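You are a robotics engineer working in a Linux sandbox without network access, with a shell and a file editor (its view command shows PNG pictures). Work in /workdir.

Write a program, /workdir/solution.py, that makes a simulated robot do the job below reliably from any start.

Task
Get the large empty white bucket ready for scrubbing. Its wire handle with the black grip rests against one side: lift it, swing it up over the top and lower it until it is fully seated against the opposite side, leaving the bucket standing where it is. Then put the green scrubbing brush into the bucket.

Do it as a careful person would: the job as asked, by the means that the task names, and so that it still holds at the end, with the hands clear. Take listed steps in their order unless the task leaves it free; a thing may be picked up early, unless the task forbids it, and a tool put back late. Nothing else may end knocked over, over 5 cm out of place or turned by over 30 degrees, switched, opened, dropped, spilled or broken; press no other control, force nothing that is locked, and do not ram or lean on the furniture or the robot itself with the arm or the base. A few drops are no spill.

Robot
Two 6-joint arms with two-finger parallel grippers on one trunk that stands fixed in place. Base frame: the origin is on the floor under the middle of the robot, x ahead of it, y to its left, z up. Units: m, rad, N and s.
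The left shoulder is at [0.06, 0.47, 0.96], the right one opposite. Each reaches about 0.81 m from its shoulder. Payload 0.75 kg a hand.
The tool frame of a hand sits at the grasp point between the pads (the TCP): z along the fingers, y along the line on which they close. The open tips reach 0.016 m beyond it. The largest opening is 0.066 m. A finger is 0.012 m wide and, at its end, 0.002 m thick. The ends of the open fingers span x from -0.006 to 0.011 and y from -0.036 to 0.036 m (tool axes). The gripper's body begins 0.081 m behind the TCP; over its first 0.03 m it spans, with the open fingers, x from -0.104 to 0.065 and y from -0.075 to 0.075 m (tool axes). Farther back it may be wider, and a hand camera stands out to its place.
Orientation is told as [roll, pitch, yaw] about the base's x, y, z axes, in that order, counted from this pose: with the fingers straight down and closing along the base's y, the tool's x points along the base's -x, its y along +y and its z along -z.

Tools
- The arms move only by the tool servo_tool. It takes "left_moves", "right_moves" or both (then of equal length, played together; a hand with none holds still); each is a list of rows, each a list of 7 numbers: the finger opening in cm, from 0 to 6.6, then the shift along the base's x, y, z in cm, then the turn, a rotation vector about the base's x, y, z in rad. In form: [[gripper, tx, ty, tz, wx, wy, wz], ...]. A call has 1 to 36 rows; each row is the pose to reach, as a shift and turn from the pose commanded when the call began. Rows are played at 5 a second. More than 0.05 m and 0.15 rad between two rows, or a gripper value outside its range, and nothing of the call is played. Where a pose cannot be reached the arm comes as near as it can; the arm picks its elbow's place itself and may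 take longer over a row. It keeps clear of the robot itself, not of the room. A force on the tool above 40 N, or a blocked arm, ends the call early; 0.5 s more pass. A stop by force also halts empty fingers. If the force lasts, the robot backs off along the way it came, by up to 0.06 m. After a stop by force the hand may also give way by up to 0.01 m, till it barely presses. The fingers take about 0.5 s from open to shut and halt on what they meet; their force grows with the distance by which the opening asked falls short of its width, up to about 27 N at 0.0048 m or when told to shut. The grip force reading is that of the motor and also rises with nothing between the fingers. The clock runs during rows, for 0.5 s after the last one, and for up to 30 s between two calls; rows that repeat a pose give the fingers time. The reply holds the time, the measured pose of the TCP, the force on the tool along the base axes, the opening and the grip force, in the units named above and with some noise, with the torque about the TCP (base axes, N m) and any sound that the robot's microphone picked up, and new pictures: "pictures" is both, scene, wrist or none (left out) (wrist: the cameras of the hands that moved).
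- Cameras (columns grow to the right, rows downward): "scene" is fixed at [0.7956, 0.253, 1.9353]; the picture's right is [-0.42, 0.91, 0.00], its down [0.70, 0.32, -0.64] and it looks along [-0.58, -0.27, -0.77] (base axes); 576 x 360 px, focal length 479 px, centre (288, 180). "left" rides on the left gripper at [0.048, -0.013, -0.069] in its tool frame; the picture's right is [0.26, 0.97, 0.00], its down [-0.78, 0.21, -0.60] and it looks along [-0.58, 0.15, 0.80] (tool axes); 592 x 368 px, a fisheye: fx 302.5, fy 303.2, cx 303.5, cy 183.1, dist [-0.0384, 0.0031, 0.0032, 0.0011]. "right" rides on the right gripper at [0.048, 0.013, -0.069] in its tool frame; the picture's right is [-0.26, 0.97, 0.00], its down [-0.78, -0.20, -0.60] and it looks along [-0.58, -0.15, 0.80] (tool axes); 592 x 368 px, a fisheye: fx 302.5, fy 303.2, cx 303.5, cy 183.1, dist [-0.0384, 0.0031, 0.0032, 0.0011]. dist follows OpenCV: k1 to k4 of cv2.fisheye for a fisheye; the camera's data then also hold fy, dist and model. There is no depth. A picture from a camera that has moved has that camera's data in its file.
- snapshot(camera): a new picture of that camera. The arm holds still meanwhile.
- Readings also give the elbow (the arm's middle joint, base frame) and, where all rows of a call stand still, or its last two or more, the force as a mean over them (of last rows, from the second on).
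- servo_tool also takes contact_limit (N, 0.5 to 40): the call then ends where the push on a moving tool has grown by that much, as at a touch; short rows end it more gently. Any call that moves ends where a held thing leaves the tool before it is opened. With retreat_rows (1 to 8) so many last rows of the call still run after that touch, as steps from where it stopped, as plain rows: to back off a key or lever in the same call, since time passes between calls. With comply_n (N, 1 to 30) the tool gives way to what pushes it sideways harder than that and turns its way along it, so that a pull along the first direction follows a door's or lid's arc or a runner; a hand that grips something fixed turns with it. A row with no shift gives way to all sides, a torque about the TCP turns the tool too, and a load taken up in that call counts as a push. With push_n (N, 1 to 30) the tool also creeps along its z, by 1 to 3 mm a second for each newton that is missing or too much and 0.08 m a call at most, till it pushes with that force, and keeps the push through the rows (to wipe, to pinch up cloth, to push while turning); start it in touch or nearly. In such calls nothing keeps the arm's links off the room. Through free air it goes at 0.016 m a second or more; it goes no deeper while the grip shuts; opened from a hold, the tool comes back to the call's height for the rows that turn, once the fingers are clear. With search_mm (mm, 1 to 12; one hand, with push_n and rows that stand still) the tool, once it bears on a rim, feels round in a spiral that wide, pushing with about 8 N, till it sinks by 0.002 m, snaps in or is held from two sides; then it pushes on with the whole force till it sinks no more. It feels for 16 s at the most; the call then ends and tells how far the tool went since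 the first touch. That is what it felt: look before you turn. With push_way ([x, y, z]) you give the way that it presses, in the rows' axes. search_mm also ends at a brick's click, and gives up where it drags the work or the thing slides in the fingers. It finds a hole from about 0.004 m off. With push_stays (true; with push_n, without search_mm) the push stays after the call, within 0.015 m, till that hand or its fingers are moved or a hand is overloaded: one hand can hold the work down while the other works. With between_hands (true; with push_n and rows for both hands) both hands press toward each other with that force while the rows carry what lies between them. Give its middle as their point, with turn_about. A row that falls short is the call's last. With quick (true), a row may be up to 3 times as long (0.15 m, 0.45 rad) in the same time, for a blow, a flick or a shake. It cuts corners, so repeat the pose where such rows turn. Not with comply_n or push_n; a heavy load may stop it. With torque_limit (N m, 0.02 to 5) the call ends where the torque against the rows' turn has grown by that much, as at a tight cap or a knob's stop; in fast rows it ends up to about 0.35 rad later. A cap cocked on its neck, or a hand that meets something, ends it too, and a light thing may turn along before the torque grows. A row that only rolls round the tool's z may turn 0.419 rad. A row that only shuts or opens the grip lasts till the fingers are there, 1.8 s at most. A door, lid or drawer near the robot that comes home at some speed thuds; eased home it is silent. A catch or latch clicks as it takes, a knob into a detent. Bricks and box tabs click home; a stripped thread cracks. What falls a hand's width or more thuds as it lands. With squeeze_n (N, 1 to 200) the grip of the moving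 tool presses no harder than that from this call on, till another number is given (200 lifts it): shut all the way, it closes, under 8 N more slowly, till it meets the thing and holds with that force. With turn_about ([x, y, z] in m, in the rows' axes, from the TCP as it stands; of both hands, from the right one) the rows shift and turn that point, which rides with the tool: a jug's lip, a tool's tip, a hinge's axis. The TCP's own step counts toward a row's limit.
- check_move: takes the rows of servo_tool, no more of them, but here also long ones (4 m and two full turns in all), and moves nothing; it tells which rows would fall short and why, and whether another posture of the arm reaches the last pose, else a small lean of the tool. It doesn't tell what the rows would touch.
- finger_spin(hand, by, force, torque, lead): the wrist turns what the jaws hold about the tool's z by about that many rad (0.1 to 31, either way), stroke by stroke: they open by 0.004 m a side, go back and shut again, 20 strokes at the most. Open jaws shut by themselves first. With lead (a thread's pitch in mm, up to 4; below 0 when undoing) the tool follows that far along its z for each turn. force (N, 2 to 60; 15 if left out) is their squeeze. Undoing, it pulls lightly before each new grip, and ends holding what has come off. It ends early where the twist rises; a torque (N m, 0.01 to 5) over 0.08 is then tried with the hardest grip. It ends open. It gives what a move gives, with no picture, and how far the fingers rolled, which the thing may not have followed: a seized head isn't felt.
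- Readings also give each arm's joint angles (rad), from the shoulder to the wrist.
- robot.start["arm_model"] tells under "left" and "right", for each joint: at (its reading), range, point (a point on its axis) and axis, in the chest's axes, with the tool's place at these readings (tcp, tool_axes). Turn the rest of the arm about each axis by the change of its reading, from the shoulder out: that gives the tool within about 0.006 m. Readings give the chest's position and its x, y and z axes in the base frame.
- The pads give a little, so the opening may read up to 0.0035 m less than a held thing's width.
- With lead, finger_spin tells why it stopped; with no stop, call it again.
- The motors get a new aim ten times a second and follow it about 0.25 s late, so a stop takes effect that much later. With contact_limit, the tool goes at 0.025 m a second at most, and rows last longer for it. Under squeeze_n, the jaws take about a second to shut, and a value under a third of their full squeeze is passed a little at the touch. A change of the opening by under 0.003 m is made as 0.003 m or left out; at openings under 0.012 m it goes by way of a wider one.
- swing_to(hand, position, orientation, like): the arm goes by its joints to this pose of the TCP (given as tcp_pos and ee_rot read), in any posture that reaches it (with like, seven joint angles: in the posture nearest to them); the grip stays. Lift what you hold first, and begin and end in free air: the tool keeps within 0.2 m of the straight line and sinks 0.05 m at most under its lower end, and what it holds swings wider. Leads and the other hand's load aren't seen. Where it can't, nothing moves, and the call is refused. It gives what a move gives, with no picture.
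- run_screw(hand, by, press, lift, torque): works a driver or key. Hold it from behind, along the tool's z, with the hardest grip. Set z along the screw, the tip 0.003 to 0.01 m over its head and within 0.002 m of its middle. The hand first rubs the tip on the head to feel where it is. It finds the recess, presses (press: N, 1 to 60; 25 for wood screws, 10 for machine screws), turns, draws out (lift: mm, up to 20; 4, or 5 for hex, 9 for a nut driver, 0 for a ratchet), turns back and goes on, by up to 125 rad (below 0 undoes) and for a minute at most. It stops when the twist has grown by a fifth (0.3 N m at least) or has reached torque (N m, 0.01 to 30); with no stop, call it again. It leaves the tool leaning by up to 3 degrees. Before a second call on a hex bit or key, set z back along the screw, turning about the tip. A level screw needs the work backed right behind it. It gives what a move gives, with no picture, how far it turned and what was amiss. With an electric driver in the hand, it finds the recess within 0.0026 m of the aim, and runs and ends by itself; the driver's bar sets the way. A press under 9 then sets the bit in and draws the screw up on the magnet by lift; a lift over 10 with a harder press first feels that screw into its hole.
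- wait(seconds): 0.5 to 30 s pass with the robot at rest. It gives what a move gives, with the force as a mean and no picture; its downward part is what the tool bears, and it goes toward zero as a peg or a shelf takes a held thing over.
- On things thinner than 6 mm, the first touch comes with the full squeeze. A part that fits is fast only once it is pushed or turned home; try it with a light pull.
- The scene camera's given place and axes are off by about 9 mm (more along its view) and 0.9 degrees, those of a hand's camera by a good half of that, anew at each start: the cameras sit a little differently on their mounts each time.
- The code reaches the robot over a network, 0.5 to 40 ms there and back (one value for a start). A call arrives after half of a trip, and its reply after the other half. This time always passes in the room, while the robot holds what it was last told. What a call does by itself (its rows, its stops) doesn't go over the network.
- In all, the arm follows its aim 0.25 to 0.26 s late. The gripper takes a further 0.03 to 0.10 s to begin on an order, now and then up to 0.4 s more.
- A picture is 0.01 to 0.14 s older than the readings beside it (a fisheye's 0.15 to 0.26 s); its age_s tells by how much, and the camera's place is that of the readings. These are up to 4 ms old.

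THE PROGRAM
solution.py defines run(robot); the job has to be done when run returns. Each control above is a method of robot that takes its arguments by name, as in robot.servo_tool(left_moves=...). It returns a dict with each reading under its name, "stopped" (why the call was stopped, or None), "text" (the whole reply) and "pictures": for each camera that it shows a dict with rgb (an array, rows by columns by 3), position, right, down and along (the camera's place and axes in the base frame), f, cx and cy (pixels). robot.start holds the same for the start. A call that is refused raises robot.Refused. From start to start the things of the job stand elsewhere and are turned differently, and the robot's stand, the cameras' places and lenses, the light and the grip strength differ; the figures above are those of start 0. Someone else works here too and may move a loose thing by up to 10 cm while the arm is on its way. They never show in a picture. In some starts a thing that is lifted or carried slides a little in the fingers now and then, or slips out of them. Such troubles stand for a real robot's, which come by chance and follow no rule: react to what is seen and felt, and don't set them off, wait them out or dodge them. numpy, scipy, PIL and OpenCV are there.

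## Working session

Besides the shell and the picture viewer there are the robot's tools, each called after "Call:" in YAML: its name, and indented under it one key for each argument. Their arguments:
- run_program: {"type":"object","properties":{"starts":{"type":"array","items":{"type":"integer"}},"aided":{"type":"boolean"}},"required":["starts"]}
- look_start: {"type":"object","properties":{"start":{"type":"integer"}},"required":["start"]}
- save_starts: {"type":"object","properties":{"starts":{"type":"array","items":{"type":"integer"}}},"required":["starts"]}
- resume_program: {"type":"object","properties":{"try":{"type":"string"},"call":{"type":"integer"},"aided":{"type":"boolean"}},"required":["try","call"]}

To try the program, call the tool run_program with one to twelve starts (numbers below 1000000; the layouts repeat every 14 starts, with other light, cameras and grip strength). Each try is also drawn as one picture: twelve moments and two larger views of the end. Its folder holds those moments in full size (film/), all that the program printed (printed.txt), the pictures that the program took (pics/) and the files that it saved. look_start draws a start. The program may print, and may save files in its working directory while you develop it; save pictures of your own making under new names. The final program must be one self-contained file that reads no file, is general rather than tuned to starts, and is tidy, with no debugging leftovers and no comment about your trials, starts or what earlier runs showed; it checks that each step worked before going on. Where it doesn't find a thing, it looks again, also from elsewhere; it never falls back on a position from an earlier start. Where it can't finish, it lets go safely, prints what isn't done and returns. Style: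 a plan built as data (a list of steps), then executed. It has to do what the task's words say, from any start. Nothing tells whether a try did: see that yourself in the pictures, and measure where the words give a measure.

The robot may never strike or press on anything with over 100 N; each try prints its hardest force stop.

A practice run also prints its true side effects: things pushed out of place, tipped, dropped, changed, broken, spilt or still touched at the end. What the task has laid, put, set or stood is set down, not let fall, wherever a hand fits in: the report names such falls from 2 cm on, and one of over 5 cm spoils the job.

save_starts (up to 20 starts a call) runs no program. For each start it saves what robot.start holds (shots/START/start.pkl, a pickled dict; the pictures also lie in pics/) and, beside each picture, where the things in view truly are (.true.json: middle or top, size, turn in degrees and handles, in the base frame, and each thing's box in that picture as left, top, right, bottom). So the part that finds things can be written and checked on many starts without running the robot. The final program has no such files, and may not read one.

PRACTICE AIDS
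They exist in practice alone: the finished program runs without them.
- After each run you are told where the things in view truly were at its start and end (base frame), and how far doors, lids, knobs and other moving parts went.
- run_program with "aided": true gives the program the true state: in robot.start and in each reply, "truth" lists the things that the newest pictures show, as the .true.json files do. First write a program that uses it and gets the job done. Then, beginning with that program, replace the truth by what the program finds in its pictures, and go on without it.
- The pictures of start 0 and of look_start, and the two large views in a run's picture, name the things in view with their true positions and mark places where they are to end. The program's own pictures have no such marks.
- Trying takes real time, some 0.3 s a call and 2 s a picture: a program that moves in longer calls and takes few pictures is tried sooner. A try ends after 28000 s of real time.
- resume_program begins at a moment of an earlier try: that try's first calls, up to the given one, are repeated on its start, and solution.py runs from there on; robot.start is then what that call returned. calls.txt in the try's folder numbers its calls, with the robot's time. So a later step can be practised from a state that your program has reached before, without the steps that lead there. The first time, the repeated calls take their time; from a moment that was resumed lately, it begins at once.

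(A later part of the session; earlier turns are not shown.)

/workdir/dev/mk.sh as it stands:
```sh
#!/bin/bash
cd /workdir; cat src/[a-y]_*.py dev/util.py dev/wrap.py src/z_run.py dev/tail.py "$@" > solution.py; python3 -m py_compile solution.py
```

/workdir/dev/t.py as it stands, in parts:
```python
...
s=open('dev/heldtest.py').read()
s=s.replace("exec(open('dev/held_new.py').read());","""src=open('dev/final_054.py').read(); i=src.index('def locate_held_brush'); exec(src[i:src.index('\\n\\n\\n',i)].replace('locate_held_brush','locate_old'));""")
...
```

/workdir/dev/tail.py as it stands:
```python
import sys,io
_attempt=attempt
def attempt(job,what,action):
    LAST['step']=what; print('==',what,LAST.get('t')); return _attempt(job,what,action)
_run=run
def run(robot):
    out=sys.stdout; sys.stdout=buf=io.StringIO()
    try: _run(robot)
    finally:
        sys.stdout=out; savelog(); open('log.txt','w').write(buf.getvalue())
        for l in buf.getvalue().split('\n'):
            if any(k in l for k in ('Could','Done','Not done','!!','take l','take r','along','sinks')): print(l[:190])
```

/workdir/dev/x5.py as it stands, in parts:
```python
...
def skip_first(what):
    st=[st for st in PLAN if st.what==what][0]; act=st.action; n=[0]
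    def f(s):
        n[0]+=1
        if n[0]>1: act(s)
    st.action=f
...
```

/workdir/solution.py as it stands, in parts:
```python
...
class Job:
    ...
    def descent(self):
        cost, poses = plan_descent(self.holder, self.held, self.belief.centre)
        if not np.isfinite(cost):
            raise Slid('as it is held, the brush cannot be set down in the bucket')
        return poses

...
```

```bash
cd /workdir && cat src/j_job.py | head -420
```

```text
# ----------------------------------------------------------------------------
# The job
# ----------------------------------------------------------------------------
class Job:
    def __init__(self, robot):
        self.robot = robot
        self.arms = {hand: Arm(robot, hand) for hand in OTHER}
        self.mounts = {hand: find_mount(hand, robot.start['pictures'][hand], arm.opening)
                       for hand, arm in self.arms.items()}
        self.belief, self.oriented = Belief(), False
        self.swing, self.deeper = None, 0.0
        self.brush, self.set_down, self.in_bucket = None, False, False
        self.holder, self.held, self.takers = None, None, None
        self.way_in = {}

    # What is so ----------------------------------------------------------------

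    def handle_is_down(self):
        return self.belief.mean[HANDLE] > SEATED - 0.08

    def brush_is_in(self):
        return self.in_bucket

    def brush_is_taken(self):
        return self.in_bucket or self.holder is not None

    # Seeing --------------------------------------------------------------------

    def settle(self, seconds=0.5):
        reading = self.robot.wait(seconds=seconds)
        for arm in self.arms.values():
            arm.reading = reading

    def picture(self, name):
        self.settle()
        picture = self.robot.snapshot(camera=name)['pictures'][name]
        if name == 'scene':
            return View(picture)
        arm = self.arms[name]
        if arm.opening > OPEN - 0.002 and self.mounts[name][1] < 0.9:
            self.mounts[name] = max(self.mounts[name], find_mount(name, picture, arm.opening), key=lambda m: m[1])
        view = View(picture, arm, self.mounts[name][0])
        self.belief.note(view)
        return view

    def camera(self, view):
        return view.pose(self.belief.mean[ERRORS[view.name]])

    def believe(self, belief):
        self.belief = belief
        for hand, arm in self.arms.items():
            arm.error = belief.mean[ERRORS[hand]]

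    def look_at_bucket(self, hand, angles=(), reaches=(30, 14, 6, 3), least=0.43):
        """Corrects the belief from a hand's picture, with the handle near one of these angles."""
        view = self.picture(hand)
        view.blind = np.maximum(view.blind, cv2.dilate(view.is_green.astype(np.float32), np.ones((9, 9))))
        self.belief.loosen(np.r_[PLACE, HEADING], [0.001, 0.001, 0.005])
        guesses = [self.belief.supposing(HANDLE, angle, 0.01 if angle in (RESTING, SEATED) else 0.08)
                   for angle in angles] or [copy.deepcopy(self.belief)]
        fits = [guess.seeing(view, reaches) for guess in guesses]
        for guess in guesses:
            guess.loosen(np.r_[PLACE, HEADING], [0.006, 0.006, 0.04])
            fits.append(guess.seeing(view, (50, 24, 10, 5, 3)))
            fits[-1].support -= 12  # it takes clear evidence to believe that the bucket was shoved
        for fit in fits:
            fit.support += 12 * np.sin(fit.mean[HANDLE])  # a raised wire is close to the lens, and blurred
            fit.support += 40 * wire_evidence(fit, view)
        found = best(fits)
        if found.quality < least:
            raise Trouble('the bucket is not where it was')
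        self.believe(found)

    def look_at_wire(self, *angles):
        """The same from the hand at the wire, which sees but a small part of the bucket."""
        self.look_at_bucket(self.swing.hand, angles, least=0.36)

    def look_at_brush(self, hand, shift, turning, least=0.33):
        """Corrects the brush's pose, known to about this shift and turn, from a hand's picture; gives the change."""
        view, reach = self.picture(hand), int(np.clip(3000 * shift, 14, 70))
        camera, (position, axes) = self.camera(view), self.brush
        asides = [0 * X] + ([X, -X, Y, -Y] if shift > 0.01 else [])
        seen = best(fit_brush(view, camera, (position + shift * camera[1] @ aside, axes), [shift] * 3 + [turning] * 3,
                              (reach, reach // 2, 12, 6, 3)) for aside in asides)
        if seen.quality < least:
            raise Trouble('the brush is not where it was')
        self.brush = seen.pose
        return norm(seen.pose[0] - position)

    def search_for_brush(self, place):
        """Looks down on a place from the nearer hand; the brush's pose if it lies there, outside the bucket."""
        hand = min(OTHER, key=lambda hand: norm(SHOULDER[hand] - place))
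        toward = SHOULDER[hand] - place
        self.park(OTHER[hand])
        if not self.aim_camera(hand, place, np.arctan2(toward[1], toward[0]), 0.09, 0.28):
            return None
        view = self.picture(hand)
        seen = locate_brush(view, self.camera(view))
        return seen.pose if seen and norm(seen.pose[0][:2] - self.belief.centre) > FOOT_RADIUS else None

    def hold(self, hand, held):
        """Notes which hand has the brush, and the brush's pose in it."""
        self.holder, self.held = hand, held
        for arm in self.arms.values():
            arm.load = brush_spheres(held) if arm.hand == hand else np.zeros((0, 4))

    def check_hold(self, play=0.03):
        """Makes sure that the brush is in the hand, sees how it sits there, and that it has slid no more than this."""
        view, (position, axes) = self.picture(self.holder), self.held
        if not self.arms[self.holder].has_brush:
            raise Trouble('the brush slipped out of the hand')
        seen = locate_held_brush(view, self.held)
        if seen.quality < 0.65:
            raise Trouble('the brush is not to be made out in the hand')
        self.hold(self.holder, seen.pose)
        if norm(seen.pose[0] - position + BRUSH_CORNERS @ (seen.pose[1] - axes).T).max() > play:
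            raise Slid('the brush slid in the fingers')

    # Moving --------------------------------------------------------------------

    def clearance(self, hand):
        """A function that tells how far an arm, at given joint angles, keeps from everything."""
        others = [np.column_stack(self.arms[OTHER[hand]].spheres())]
        if self.brush and not self.holder:
            others.append(brush_spheres(self.brush))
        if np.sin(self.belief.mean[HANDLE]) > 0.2:
            others.append(np.c_[self.belief.wire(np.linspace(-1.5, 1.5, 21)), np.full(21, 0.012)])
        others = np.vstack(others)

        def distance(q):
            centres, radii = self.arms[hand].spheres(q)
            return (np.minimum.reduce([room_distance(centres), bucket_distance(centres, self.belief.centre),
                                       sphere_distance(centres, others[:, :3], others[:, 3])]) - radii).min(-1)
        return distance

    def carrying_cost(self, path):
        """Least for a joint path that keeps the held brush low and well over the bench, and wrist and elbow bent."""
        position, axes = chained(forward(self.holder, path)[:2], self.held)
        middle = position + axes @ BRUSH_MIDDLE
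        risk = fall_risk((middle[..., 1:, :] + middle[..., :-1, :]) / 2, self.belief.centre)
        straight = np.maximum(0.4 - abs(path[..., 1:, 4]), 0) + np.maximum(0.8 - path[..., 1:, 2], 0)
        turning = 0.03 * norm(np.diff(path, axis=-2)) * (1 + 30 * straight)
        return ((0.2 + risk) * (norm(np.diff(middle, axis=-2)) + turning)).sum(-1)

    def go_to(self, hand, q):
        self.arms[hand].travel(q, self.clearance(hand), self.carrying_cost if hand == self.holder else None)

    def travel(self, hand, tcp, axes, flip=1):
        q, room = inverse(hand, tcp, axes, flip)
        if room < 0:
            raise Trouble(f'a pose is beyond the {hand} arm')
        self.go_to(hand, q)

    def park(self, hand):
        if abs(self.arms[hand].q - self.arms[hand].home).max() > 0.2:
            self.go_to(hand, self.arms[hand].home)

    def aim_camera(self, hand, target, azimuth, distance, height):
        """Brings a hand's camera to about this side of a target, and points it there; False if it can't."""
        spread = np.array(list(itertools.product([0, -0.25, 0.25, -0.5, 0.5], [0, -0.06, 0.06, 0.12], [0, -0.06])))
        eyes = (target + turn(2, azimuth + spread[:, 0])[..., 0] * (distance + spread[:, 1:2])
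                + (height + spread[:, 2:]) * Z)
        position, axes = self.mounts[hand][0]
        cameras = frame(target - eyes, X + Y)[:, None] @ turn(2, np.arange(0, 2 * np.pi, 0.13)) @ turn(0, -0.15)
        tools = cameras @ axes.T
        q, room = inverse(hand, eyes[:, None] - tools @ position, tools, 1)
        cost = 0.3 * norm(q - self.arms[hand].q) + (abs(spread) @ [1.0, 4, 4])[:, None]
        usable = (room > 0.15) & (self.clearance(hand)(q) > 0.06)
        if usable.any():
            self.go_to(hand, q[usable][cost[usable].argmin()])
        return usable.any()

    def overlook_bucket(self, hand, azimuth, distance=0.26):
        return self.aim_camera(hand, np.r_[self.belief.centre, TABLE + HINGE_HEIGHT], azimuth, distance, 0.3)

    def wire_pose(self, angle, below=0.0, out=0.0):
        return self.belief.to_world(*self.swing.pose(angle, below, out, self.deeper)[:2])

    def sweep(self, start, end, step=0.007, out=0.0):
        angles = np.linspace(start, end, int(abs(end - start) / 0.03) + 2)[1:]
        self.arms[self.swing.hand].trace(*self.wire_pose(angles, out=out), step, self.swing.pose(angles)[2])

    def take_brush(self, grasp):
        """Comes up to the brush, looking at it on the way, and shuts the fingers on it."""
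        arm = self.arms[grasp.hand]
        self.travel(grasp.hand, *grasp.tool(self.brush, STAND_OFF))
        if self.look_at_brush(grasp.hand, 0.025, 0.12) > 0.015:
            self.travel(grasp.hand, *grasp.tool(self.brush, STAND_OFF))
            self.look_at_brush(grasp.hand, 0.01, 0.1)
        self.way_in[grasp.hand] = grasp.tool(self.brush, np.linspace(STAND_OFF, 0, 11))
        arm.move(*grasp.tool(self.brush, 0.05))
        self.look_at_brush(grasp.hand, 0.006, 0.05)
        arm.grip(grasp.gap)
        arm.move(*grasp.tool(self.brush), within=0.002)
        self.look_at_brush(grasp.hand, 0.003, 0.03, least=0.2)
        arm.move(*grasp.tool(self.brush), within=0.002)
        arm.grip(0)
        if not arm.has_brush:
            raise Trouble('the fingers missed the brush')
        del self.way_in[grasp.hand]
        self.hold(grasp.hand, inverted(grasp.pose))

    def let_go(self, grasp):
        """Opens the fingers and draws the hand back the way it would come for this grasp."""
        arm = self.arms[grasp.hand]
        arm.grip(grasp.gap)
        arm.trace(*grasp.tool(chained(arm.pose, inverted(grasp.pose)), np.linspace(0, STAND_OFF, 11)[1:]))
        arm.grip(OPEN)

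    def descent(self):
        cost, poses = plan_descent(self.holder, self.held, self.belief.centre)
        if not np.isfinite(cost):
            raise Slid('as it is held, the brush cannot be set down in the bucket')
        return poses

    def retrace(self, arm):
        """Takes a hand out of a tight place by the way on which it went in."""
        tcp, axes = self.way_in.pop(arm.hand)
        nearest = norm(tcp - arm.pose[0]).argmin()
        arm.trace(tcp[nearest::-1], axes[nearest::-1])

    def lay_brush_aside(self):
        """Sets the held brush down on a free part of the bench."""
        grasp, arm = Grasp(self.holder, inverted(self.held), OPEN), self.arms[self.holder]
        self.park(OTHER[self.holder])
        position, axes = plan_laying_aside(grasp, self.belief.centre)
        self.travel(grasp.hand, *grasp.tool((position + 0.04 * Z, axes)))
        arm.move(*grasp.tool((position - 0.005 * Z, axes)), step=0.004)
        self.hold(None, None)
        self.brush = position, axes
        self.let_go(grasp)

    def raise_brush(self):
        """Lifts the held brush clear of the bench and the bucket, should it hang too low."""
        arm = self.arms[self.holder]
        spheres = brush_spheres(chained(arm.pose, self.held))
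        distances = np.minimum(room_distance(spheres[:, :3]), bucket_distance(spheres[:, :3], self.belief.centre))
        lacking = (0.02 + spheres[:, 3] - distances).max()
        if lacking > 0.005:
            arm.move(arm.pose[0] + lacking * Z, arm.pose[1])

    def back_off(self):
        """After a trouble: notes whether the brush is still held, and takes the hands out of tight places."""
        self.settle(1.0)
        if self.holder and not self.arms[self.holder].has_brush:
            self.hold(None, None)
            self.brush = None
        for hand, arm in self.arms.items():
            if hand != self.holder and arm.gap < NARROW / 2:
                arm.grip(AJAR)
            if hand in self.way_in:
                self.retrace(arm)
            elif hand != self.holder and self.clearance(hand)(arm.q) < 0.03:
                tcp, axes = arm.pose
                arm.move(tcp - 0.06 * axes[:, 2], axes)
            if hand != self.holder and arm.gap < OPEN:
                arm.grip(OPEN)
        if self.holder:
            self.raise_brush()

    # Steps with the handle -----------------------------------------------------

    def get_ready(self):
        for arm in self.arms.values():
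            arm.anchor()
            if arm.adrift:
                raise Trouble(f'the {arm.hand} arm does not answer')

    def find_bucket(self):
        """Finds the bucket's body in the scene's picture, then its turn and its handle from a hand."""
        known = self.belief if self.oriented else self.belief.supposing(HEADING, np.pi, 0.5)
        seen = locate_bucket(known, self.picture('scene'))
        if seen.quality > 0.45:
            self.believe(seen)
        near = min(OTHER, key=lambda hand: norm(SHOULDER[hand][:2] - self.belief.centre) + (hand == self.holder))
        for hand, swerve in ((near, 0.3), (OTHER[near], 0.5), (near, 1.4), (OTHER[near], 1.4)):
            self.park(OTHER[hand])
            if not self.overlook_bucket(hand, np.pi - swerve * np.sign(SHOULDER[hand][1])):
                continue
            view = self.picture(hand)
            body = locate_bucket(self.belief, view)
            seen, lead = recover_handle(body, view) if self.oriented else orient_bucket(self.belief, view, body)
            if seen.quality > 0.45:
                self.believe(seen)
                if lead > (7 if self.oriented else 12):
                    self.oriented = True
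                    return
        raise Trouble('the bucket and its handle were not found')

    def reach_for_wire(self):
        swing = choose_swing(self.belief, OTHER)
        hand, angle = swing.hand, self.belief.mean[HANDLE]
        self.park(OTHER[hand])
        if self.overlook_bucket(hand, self.belief.mean[HEADING] + swing.side * swing.place):
            self.look_at_bucket(hand, reaches=(40, 20, 8, 3))
        self.swing = choose_swing(self.belief, [hand])
        self.travel(hand, *self.wire_pose(angle, *AFAR), self.swing.flip)
        self.look_at_bucket(hand)

    def lift_handle(self):
        """Goes through the lift just outside the wire, to see how the arm errs there, and then with the wire."""
        arm, start = self.arms[self.swing.hand], self.belief.mean[HANDLE]
        raised, outside_wire = max(start + 0.03, self.swing.angle_at(CLEAR_OF_RIM, far=False)), BESIDE[1]
        arm.move(*self.wire_pose(start, *BESIDE))
        self.sweep(start, raised, out=outside_wire)
        self.look_at_bucket(arm.hand, least=0.4)
        for self.deeper in (0.0, 0.001, 0.0025):
            arm.move(*self.wire_pose(raised, out=outside_wire))
            self.sweep(raised, start, out=outside_wire)
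            arm.move(*self.wire_pose(start, *BESIDE))
            arm.move(*self.wire_pose(start, *UNDER), step=0.004, within=0.001)
            arm.move(*self.wire_pose(start), within=0.001)
            self.sweep(start, raised, step=0.004)
            self.look_at_wire(RESTING, raised)
            if self.belief.mean[HANDLE] > raised / 2:
                return
        raise Trouble('the handle did not come up')

    def swing_over(self):
        start = max(self.belief.mean[HANDLE], self.swing.angle_at(CLEAR_OF_RIM, far=False))
        last = self.swing.angle_at(CLEAR_OF_RIM, far=True)
        stops = [start] + [angle for angle in (1.0, 1.9, 2.35, last) if angle > start]
        for start, end in zip(stops, stops[1:]):
            self.sweep(start, end)
            self.look_at_wire(RESTING, end - 0.2, end, end + 0.2, SEATED)
            if self.belief.mean[HANDLE] < 0.2:
                raise Trouble('the handle slipped back')

    def lower_handle(self):
        """Lowers the fingertip past the rim, a little farther out each time that it lands on it, and on down."""
        arm = self.arms[self.swing.hand]
        clear, over, past = (self.swing.angle_at(height, far=True) for height in (CLEAR_OF_RIM, OVER_RIM, 0.015))
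        self.deeper = 0.001
        self.sweep(clear, over, step=0.004)
        for self.deeper in (-0.0003, -0.002, -0.0035, -0.005):
            self.look_at_wire(over, SEATED)
            arm.move(*self.wire_pose(over), within=0.001)
            self.sweep(over, past, step=0.003)
            self.look_at_wire(past, SEATED)
            if arm.pose[0][2] < self.wire_pose(past)[0][2] + 0.005:
                break
            self.sweep(past, over, step=0.004)
        self.sweep(past, SEATED, step=0.004)
        for place in WAY_OUT:
            arm.move(*self.wire_pose(SEATED, *place))
        self.look_at_wire(SEATED - 0.3, SEATED - 0.05)
        if not self.handle_is_down():
            raise Trouble('the handle is not seated')

    def check_handle(self):
        """Sees from each hand in turn that the handle stays down, which also tells how each arm's readings err."""
        for hand in sorted(OTHER, key=lambda hand: norm(self.arms[hand].pose[0][:2] - self.belief.centre)):
            toward = SHOULDER[hand][:2] - self.belief.centre
            self.park(OTHER[hand])
            if self.overlook_bucket(hand, np.arctan2(toward[1], toward[0])):
                self.look_at_bucket(hand, (RESTING, SEATED), reaches=(60, 30, 12, 6, 3))
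                if not self.handle_is_down():
                    raise Trouble('the handle is not on the far side')

    # Steps with the brush ------------------------------------------------------

    def find_brush(self):
        """Looks from a hand where the scene's picture shows green, then along the bench and in the bucket."""
        self.clear_hands()
        view = self.picture('scene')
        bench = [np.array([0.42, y, TABLE]) for y in (0.25, 0.5, 0.05, -0.3)]
        for place in green_places(view, self.camera(view)) + bench:
            brush = self.search_for_brush(place)
            if brush and norm(brush[0] - place) > 0.12:
                brush = self.search_for_brush(brush[0]) or brush
            if brush:
                self.brush = brush
                return
        self.check_brush()

    def pick_up_brush(self):
        self.takers = placing_grasps(self.belief.centre)
        grasp = choose_pick(self.brush, self.belief.centre, self.takers)
        self.park(OTHER[grasp.hand])
        self.take_brush(grasp)
        tcp, axes = self.arms[grasp.hand].pose
        self.arms[grasp.hand].move(tcp + 0.05 * Z, axes)
        self.check_hold()

    def pass_brush(self):
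        """Gives the brush to the other hand if that one can set it down better."""
        giver, arm = Grasp(self.holder, inverted(self.held), AJAR), self.arms[self.holder]
        cost, _, taker, meeting = plan_passing([giver], self.takers, self.belief.centre)
        alone = plan_descent(self.holder, self.held, self.belief.centre)[0]
        if not np.isfinite(min(cost, alone)):
            self.lay_brush_aside()
            raise Trouble('the brush has to be taken in another way')
        self.park(OTHER[self.holder])
        if cost < alone:
            self.travel(giver.hand, *giver.tool(meeting))
            self.check_hold()
            giver = Grasp(self.holder, inverted(self.held), AJAR)
            arm.move(*giver.tool(meeting), within=0.004)
            self.travel(taker.hand, *taker.tool(meeting, STAND_OFF))
            self.brush = chained(arm.pose, self.held)
            self.look_at_brush(taker.hand, 0.025, 0.12)
            tcp, axes = arm.pose
            arm.move(tcp + meeting[0] - self.brush[0], axes)
            self.brush = self.brush[0] + arm.pose[0] - tcp, self.brush[1]
            self.take_brush(taker)
            self.let_go(giver)
            self.park(giver.hand)
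            self.check_hold()

    def bring_over_bucket(self):
        tcp, axes = self.descent()
        self.travel(self.holder, tcp[0], axes[0])
        self.check_hold()
        self.look_at_bucket(self.holder, reaches=(50, 24, 12, 6, 3))

    def lower_brush(self):
        """Lowers the brush till it bears on the bucket's floor, where it may well turn in the fingers."""
        arm = self.arms[self.holder]
```

```bash
cd /workdir && sed -n 420,520p src/j_job.py; cat src/z_run.py; sed -n 80,125p runs/054_start7010/calls.txt | cut -c1-160
```

```text
        arm = self.arms[self.holder]
        tcp, axes = self.way_in[arm.hand] = self.descent()
        third = len(tcp) // 3
        arm.move(tcp[0], axes[0])
        arm.trace(tcp[:third], axes[:third])
        self.look_at_bucket(arm.hand)
        self.check_hold()
        tcp, axes = self.way_in[arm.hand] = self.descent()
        arm.move(tcp[third], axes[third])
        arm.trace(tcp[third:], axes[third:], step=0.007)
        arm.move(tcp[-1], axes[-1], within=0.003)
        self.check_hold(play=np.inf)
        position, axes = chained(arm.pose, self.held)
        if sinking(position, axes) > 0.055:
            raise Slid('the brush would topple from too high')
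        above = (position + BRUSH_CORNERS @ axes.T)[:, 2].min() - BUCKET_FLOOR
        arm.move(arm.pose[0] - np.clip(above + 0.003, 0.007, 0.016) * Z, arm.pose[1], step=0.004)

    def release_brush(self):
        """Opens the fingers, and leaves the bucket once the brush is seen to stay behind as the hand rises a little."""
        arm, held = self.arms[self.holder], self.held
        (tcp, axes), (way_tcp, way_axes) = arm.pose, self.way_in[arm.hand]
        above = abs(way_tcp[:, 2] - tcp[2] - 0.045).argmin()
        arm.grip(AJAR)
        self.hold(None, None)
        self.brush, self.set_down = None, True
        arm.grip(OPEN)
        for twist in (0.25, -0.25, 0.0):
            before = self.picture(arm.hand)
            arm.move(way_tcp[above], way_axes[above], step=0.007)
            if not came_along(before, self.picture(arm.hand)):
                self.retrace(arm)
                return
            arm.move(tcp, axes, step=0.007)
            arm.move(tcp, axes @ turn(2, twist))
        arm.grip(0)
        self.hold(arm.hand, held)
        self.set_down = False
        raise Slid('the brush is caught between the fingers')

    def check_brush(self):
        """Looks into the bucket for the brush, with either hand."""
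        for hand in sorted(OTHER, key=lambda hand: norm(self.arms[hand].pose[0][:2] - self.belief.centre)):
            toward = SHOULDER[hand][:2] - self.belief.centre
            self.park(OTHER[hand])
            if self.overlook_bucket(hand, np.arctan2(toward[1], toward[0]), 0.08):
                view = self.picture(hand)
                self.in_bucket = any(norm(place[:2] - self.belief.centre) < RIM_RADIUS
                                     for place in green_places(view, self.camera(view)))
                if self.in_bucket:
                    return
        raise Trouble('the brush is not to be seen in the bucket')

    def clear_hands(self):
        for hand in sorted(OTHER, key=lambda hand: self.arms[hand].pose[0][2], reverse=True):
            self.park(hand)


# ----------------------------------------------------------------------------
# The plan, and carrying it out
# ----------------------------------------------------------------------------
@dataclass
class Step:
    """An action that checks its own result; the step to go back to if it fails; and when it isn't needed."""
    what: str
    action: Callable
    retry_from: str = None
    unless: Callable = None


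PLAN = [
    Step('get the arms ready', Job.get_ready),
    Step('find the bucket', Job.find_bucket),
    Step('reach for the handle', Job.reach_for_wire, 'find the bucket', Job.handle_is_down),
    Step('lift the handle', Job.lift_handle, 'find the bucket', Job.handle_is_down),
    Step('swing the handle over the top', Job.swing_over, 'find the bucket', Job.handle_is_down),
    Step('lower the handle till it is seated', Job.lower_handle, 'find the bucket', Job.handle_is_down),
    Step('see the handle seated', Job.check_handle, 'find the bucket', Job.brush_is_taken),
    Step('find the brush', Job.find_brush, None, Job.brush_is_taken),
    Step('pick up the brush', Job.pick_up_brush, 'find the brush', Job.brush_is_taken),
    Step('get the brush into the better hand', Job.pass_brush, 'find the brush', Job.brush_is_in),
    Step('bring the brush over the bucket', Job.bring_over_bucket, 'find the bucket', Job.brush_is_in),
    Step("lower the brush to the bucket's floor", Job.lower_brush, 'find the bucket', Job.brush_is_in),
    Step('let go of the brush', Job.release_brush, 'find the bucket', Job.brush_is_in),
    Step('see the brush in the bucket', Job.check_brush, 'find the brush', Job.brush_is_in),
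    Step('take the hands clear', Job.clear_hands),
]
AFTER_A_SLIDE = 'get the brush into the better hand'
TRIES_PER_STEP = 7


def attempt(job, what, action):
    """Runs an action of the job; if it fails, prints why and gives the trouble."""
    try:
        action(job)
    except (Trouble, job.robot.Refused, np.linalg.LinAlgError) as trouble:
        print(f'Could not {what}: {trouble}.')
        return trouble
    return None


def run(robot):
    job, names, failures = Job(robot), [step.what for step in PLAN], Counter()
    index = 0
    while index < len(PLAN):
        step = PLAN[index]
        trouble = None if step.unless and step.unless(job) else attempt(job, step.what, step.action)
        if trouble is None:
            index += 1
            continue
        failures[step.what] += 1
        attempt(job, 'back off', Job.back_off)
        if failures[step.what] == TRIES_PER_STEP:
            if job.holder:
                attempt(job, 'lay the brush aside', Job.lay_brush_aside)
            attempt(job, 'take the hands clear', Job.clear_hands)
            print('Not done: ' + '; '.join(names[index:]) + '.')
            return
        index = names.index(AFTER_A_SLIDE if isinstance(trouble, Slid) and job.holder else step.retry_from or step.what)
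    if job.set_down:
        print('Done: the handle is seated on the other side and the brush is in the bucket.')
    else:
        print('Not done as asked: the handle is seated and the brush is in the bucket, but it fell in.')
80 130.4 s servo_tool
81 131.9 s servo_tool
82 132.9 s wait
83 132.9 s snapshot
84 140.3 s servo_tool
85 141.3 s wait
86 141.3 s snapshot
87 142.6 s wait
88 142.6 s snapshot
89 143.7 s servo_tool
90 146.5 s servo_tool
91 147.5 s wait
92 147.5 s snapshot
93 148.7 s wait
94 148.7 s snapshot
95 149.9 s servo_tool
96 156.9 s servo_tool
97 157.6 s servo_tool
98 158.6 s wait
99 158.6 s snapshot
100 160.0 s servo_tool
101 162.3 s servo_tool
102 169.9 s servo_tool
103 171.2 s servo_tool
104 176.9 s servo_tool
105 177.9 s wait
106 177.9 s snapshot
107 182.4 s servo_tool
```

View /workdir/runs/059_start7010/film.png

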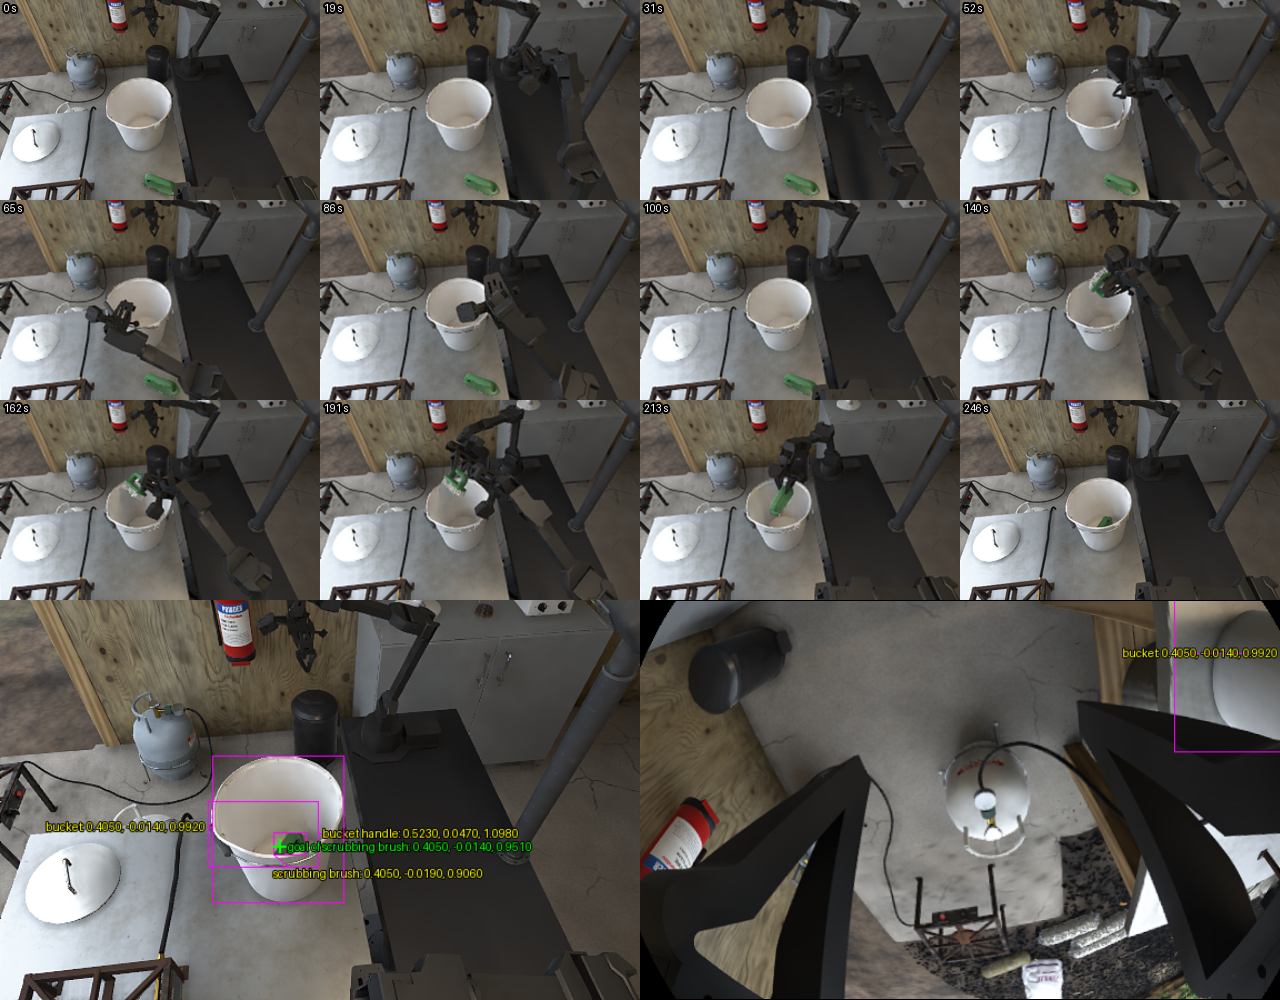

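```bash
cd /workdir && cp solution.py dev/final_060.py && rm -rf dev/src_060 && cp -r src dev/src_060 && sed -e "s/^skip_first('find the bucket').*//" dev/x5.py > dev/x6.py && cat >> dev/x6.py <<'EOF'
_init3=Job.__init__
def init3(s,robot):
    _init3(s,robot)
    tcp,axes=s.arms['left'].pose
    wt,wa=s.descent()
    wt=wt+(tcp-wt[-1])*np.linspace(0,1,len(wt))[:,None]
    print('way end',wt[-1],tcp,np.round(wa[-1],2),np.round(axes,2))
    s.way_in['left']=(wt,wa)
Job.__init__=init3
for w in ['get the arms ready','find the bucket','get the brush into the better hand','bring the brush over the bucket',"lower the brush to the bucket's floor"]: skip_first(w)
_ca=came_along
def came_along(a,b):
    r=_ca(a,b); print('came_along',r,a.is_green.sum(),b.is_green.sum()); return r
EOF
dev/mk.sh dev/x6.py; python3 -m py_compile solution.py; grep -n "def came_along" -A14 src/*.py | cut -c1-170; grep -n "def anchor" -A25 src/b_motion.py
```

```text
src/f_brush.py:167:def came_along(before, after):
src/f_brush.py-168-    """Whether the brush looks about as large as before from a hand that has risen in between."""
src/f_brush.py-169-    first, second = ((view.is_green & (view.blind < 0.5)).sum() for view in (before, after))
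src/f_brush.py-170-    return second > max(0.8 * first, 0.04 * after.is_green.size)
219:    def anchor(self):
220-        """At first and after a stop the commanded pose is only roughly known: commands the posture as it is."""
221-        if self.adrift:
222-            with suppress(self.robot.Refused):
223-                self.swing(self.q)
224-
225-    def travel(self, goal, clearance, carrying_cost=None):
226-        """Goes to a posture through free air, gently with a load; where the wrist is nearly straight, it swings."""
227-        for margin in (0.03, 0.018):
228-            free = free_of(clearance, margin, np.array([self.q, goal]))
229-            corners = plan_path(self.q, goal, free, carrying_cost or joint_length)
230-            if corners is not None:
231-                break
232-        else:
233-            raise Trouble(f'the {self.hand} arm finds no free way')
234-        if carrying_cost:
235-            corners = ease_path(corners, free, carrying_cost)
236-        path, step = joint_line(corners, 0.02)[1:], 0.02 if carrying_cost else 0.03
237-        straight = abs(path[:, 4] - self.error[4]) < 0.1
238-        for part in np.split(np.arange(len(path)), np.flatnonzero(np.diff(straight)) + 1):
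239-            if straight[part[0]]:
240-                done = self.swing(path[min(part[-1] + 1, len(path) - 1)])
241-            else:
242-                done = self.follow(path[part], step)
243-            if not done or abs(self.q - path[part[-1]]).max() > 0.2:
244-                raise self.fell_short()
```

Call:
resume_program:
  try: "054_start7010"
  call: 100

```text
start 7010: the program crashed; ended at 179 s after 8 calls; force stops 0; side effects: none; picture: runs/060_start7010/film.png
truly, at the start (base frame, m): bucket handle middle [0.287, -0.076, 1.098], turned to 93.0 degrees (shut 93.0, open -93.0); scrubbing brush middle [0.343, 0.272, 0.902], turned 152.0 degrees; bucket middle [0.405, -0.015, 0.992], turned -63.0 degrees; wooden spoon middle [0.452, 0.63, 0.868], turned 88.0 degrees; bench burner knob middle [0.632, 0.428, 0.923], turned to 0.0 degrees (shut 0.0, open 160.0); bench burner spark button middle [0.634, 0.32, 0.923], slid to -0.0 (shut 0.0, open 0.006)
truly, at the end (base frame, m): bucket handle middle [0.532, 0.035, 1.098], turned to -93.0 degrees (shut 93.0, open -93.0); scrubbing brush middle [0.4, -0.033, 0.89], turned -54.0 degrees; bucket middle [0.416, -0.029, 0.992], turned -61.0 degrees
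truly, parts that move: bucket handle turns from 93 (shut) to -93 (open) degrees: 93 at the start, -93 to 93 on the way, -93 at the end; bench burner knob turns from 0 (shut) to 160 (open) degrees: 0 at the start, 0 to 0 on the way, 0 at the end; bench burner spark button slides from 0 (shut) to 6 (open) mm: -0 at the start, -0 to -0 on the way, -0 at the end
rea 10022 4449 
   along iou 0.21 area 10022 4449 
   along iou 0.21 area 10022 4449 
   along iou 0.21 area 10022 4449 
   along iou 0.21 area 10022 4449 
Traceback (most recent call last):
  File "solution.py", line 1957, in run
    try: _run(robot)
         ~~~~^^^^^^^
  File "solution.py", line 1933, in run
    trouble = None if step.unless and step.unless(job) else attempt(job, step.what, step.action)
                                                            ~~~~~~~^^^^^^^^^^^^^^^^^^^^^^^^^^^^^
  File "solution.py", line 1953, in attempt
    LAST['step']=what; print('==',what,LAST.get('t')); return _attempt(job,what,action)
                                                              ~~~~~~~~^^^^^^^^^^^^^^^^^
  File "solution.py", line 1921, in attempt
    action(job)
    ~~~~~~^^^^^
  File "solution.py", line 1731, in release_brush
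    if not came_along(before, self.picture(arm.hand)):
           ~~~~~~~~~~^^^^^^^^^^^^^^^^^^^^^^^^^^^^^^^^
  File "solution.py", line 1995, in came_along
    r=_ca(a,b); print('came_along',r,a.is_green.sum(),b.is_green.sum()); return r
  File "solution.py", line 1877, in came_along
    f,g=(v.is_green&(v.blind<.5) for v in (a,b)); print('   along iou %.2f area %d %d'%((f&g).sum()/max((f|g).sum(),1),f.sum(),g.sum()),trb()); return _ca(a,b)
                                                                                                                                                       ~~~^^^^^
  File "solution.py", line 1877, in came_along
    f,g=(v.is_green&(v.blind<.5) for v in (a,b)); print('   along iou %.2f area %d %d'%((f&g).sum()/max((f|g).sum(),1),f.sum(),g.sum()),trb()); return _ca(a,b)
                                                                                                                                                       ~~~^^^^^
  File "solution.py", line 1877, in came_along
    f,g=(v.is_green&(v.blind<.5) for v in (a,b)); print('   along iou %.2f area %d %d'%((f&g).sum()/max((f|g).sum(),1),f.sum(),g.sum()),trb()); return _ca(a,b)
                                                                                                                                                       ~~~^^^^^
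RecursionError: maximum recursion depth exceeded
```

```bash
cd /workdir && head -n -3 dev/x6.py > dev/x6b.py && mv dev/x6b.py dev/x6.py && tail -3 dev/x6.py && dev/mk.sh dev/x6.py; python3 -m py_compile solution.py
```

```text
    s.way_in['left']=(wt,wa)
Job.__init__=init3
for w in ['get the arms ready','find the bucket','get the brush into the better hand','bring the brush over the bucket',"lower the brush to the bucket's floor"]: skip_first(w)
```

Call:
resume_program:
  try: "054_start7010"
  call: 100

```text
start 7010: the program ran to its end; ended at 195 s after 13 calls; force stops 0; side effects: none; picture: runs/061_start7010/film.png
truly, at the start (base frame, m): bucket handle middle [0.287, -0.076, 1.098], turned to 93.0 degrees (shut 93.0, open -93.0); scrubbing brush middle [0.343, 0.272, 0.902], turned 152.0 degrees; bucket middle [0.405, -0.015, 0.992], turned -63.0 degrees; wooden spoon middle [0.452, 0.63, 0.868], turned 88.0 degrees; bench burner knob middle [0.632, 0.428, 0.923], turned to 0.0 degrees (shut 0.0, open 160.0); bench burner spark button middle [0.634, 0.32, 0.923], slid to -0.0 (shut 0.0, open 0.006)
truly, at the end (base frame, m): bucket handle middle [0.533, 0.035, 1.098], turned to -93.0 degrees (shut 93.0, open -93.0); scrubbing brush middle [0.401, -0.032, 0.89], turned -55.0 degrees; bucket middle [0.416, -0.029, 0.992], turned -61.0 degrees; wooden spoon middle [0.452, 0.63, 0.868], turned 88.0 degrees; bench burner knob middle [0.632, 0.428, 0.923], turned to 0.0 degrees (shut 0.0, open 160.0); bench burner spark button middle [0.634, 0.32, 0.923], slid to -0.0 (shut 0.0, open 0.006)
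truly, parts that move: bucket handle turns from 93 (shut) to -93 (open) degrees: 93 at the start, -93 to 93 on the way, -93 at the end; bench burner knob turns from 0 (shut) to 160 (open) degrees: 0 at the start, 0 to 0 on the way, 0 at the end; bench burner spark button slides from 0 (shut) to 6 (open) mm: -0 at the start, -0 to -0 on the way, -0 at the end
   along iou 0.21 area 10243 4583 
Done: the handle is seated on the other side and the brush is in the bucket.
```

```bash
cd /workdir && cat src/*.py > solution.py && cmp solution.py dev/final_060.py && python3 -m py_compile solution.py && grep -nE "open\(|truth|print\(|import " solution.py | cut -c1-140; grep -niE "start [0-9]|trial|earlier run|debug|TODO" solution.py
```

```text
8:import copy
9:import itertools
10:from collections import Counter
11:from contextlib import suppress
12:from dataclasses import dataclass
13:from typing import Callable
15:import cv2
16:import numpy as np
17:from scipy.ndimage import minimum_filter, uniform_filter1d
18:from scipy.spatial.transform import Rotation
1797:        print(f'Could not {what}: {trouble}.')
1817:            print('Not done: ' + '; '.join(names[index:]) + '.')
1821:        print('Done: the handle is seated on the other side and the brush is in the bucket.')
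1823:        print('Not done as asked: the handle is seated and the brush is in the bucket, but it fell in.')
```

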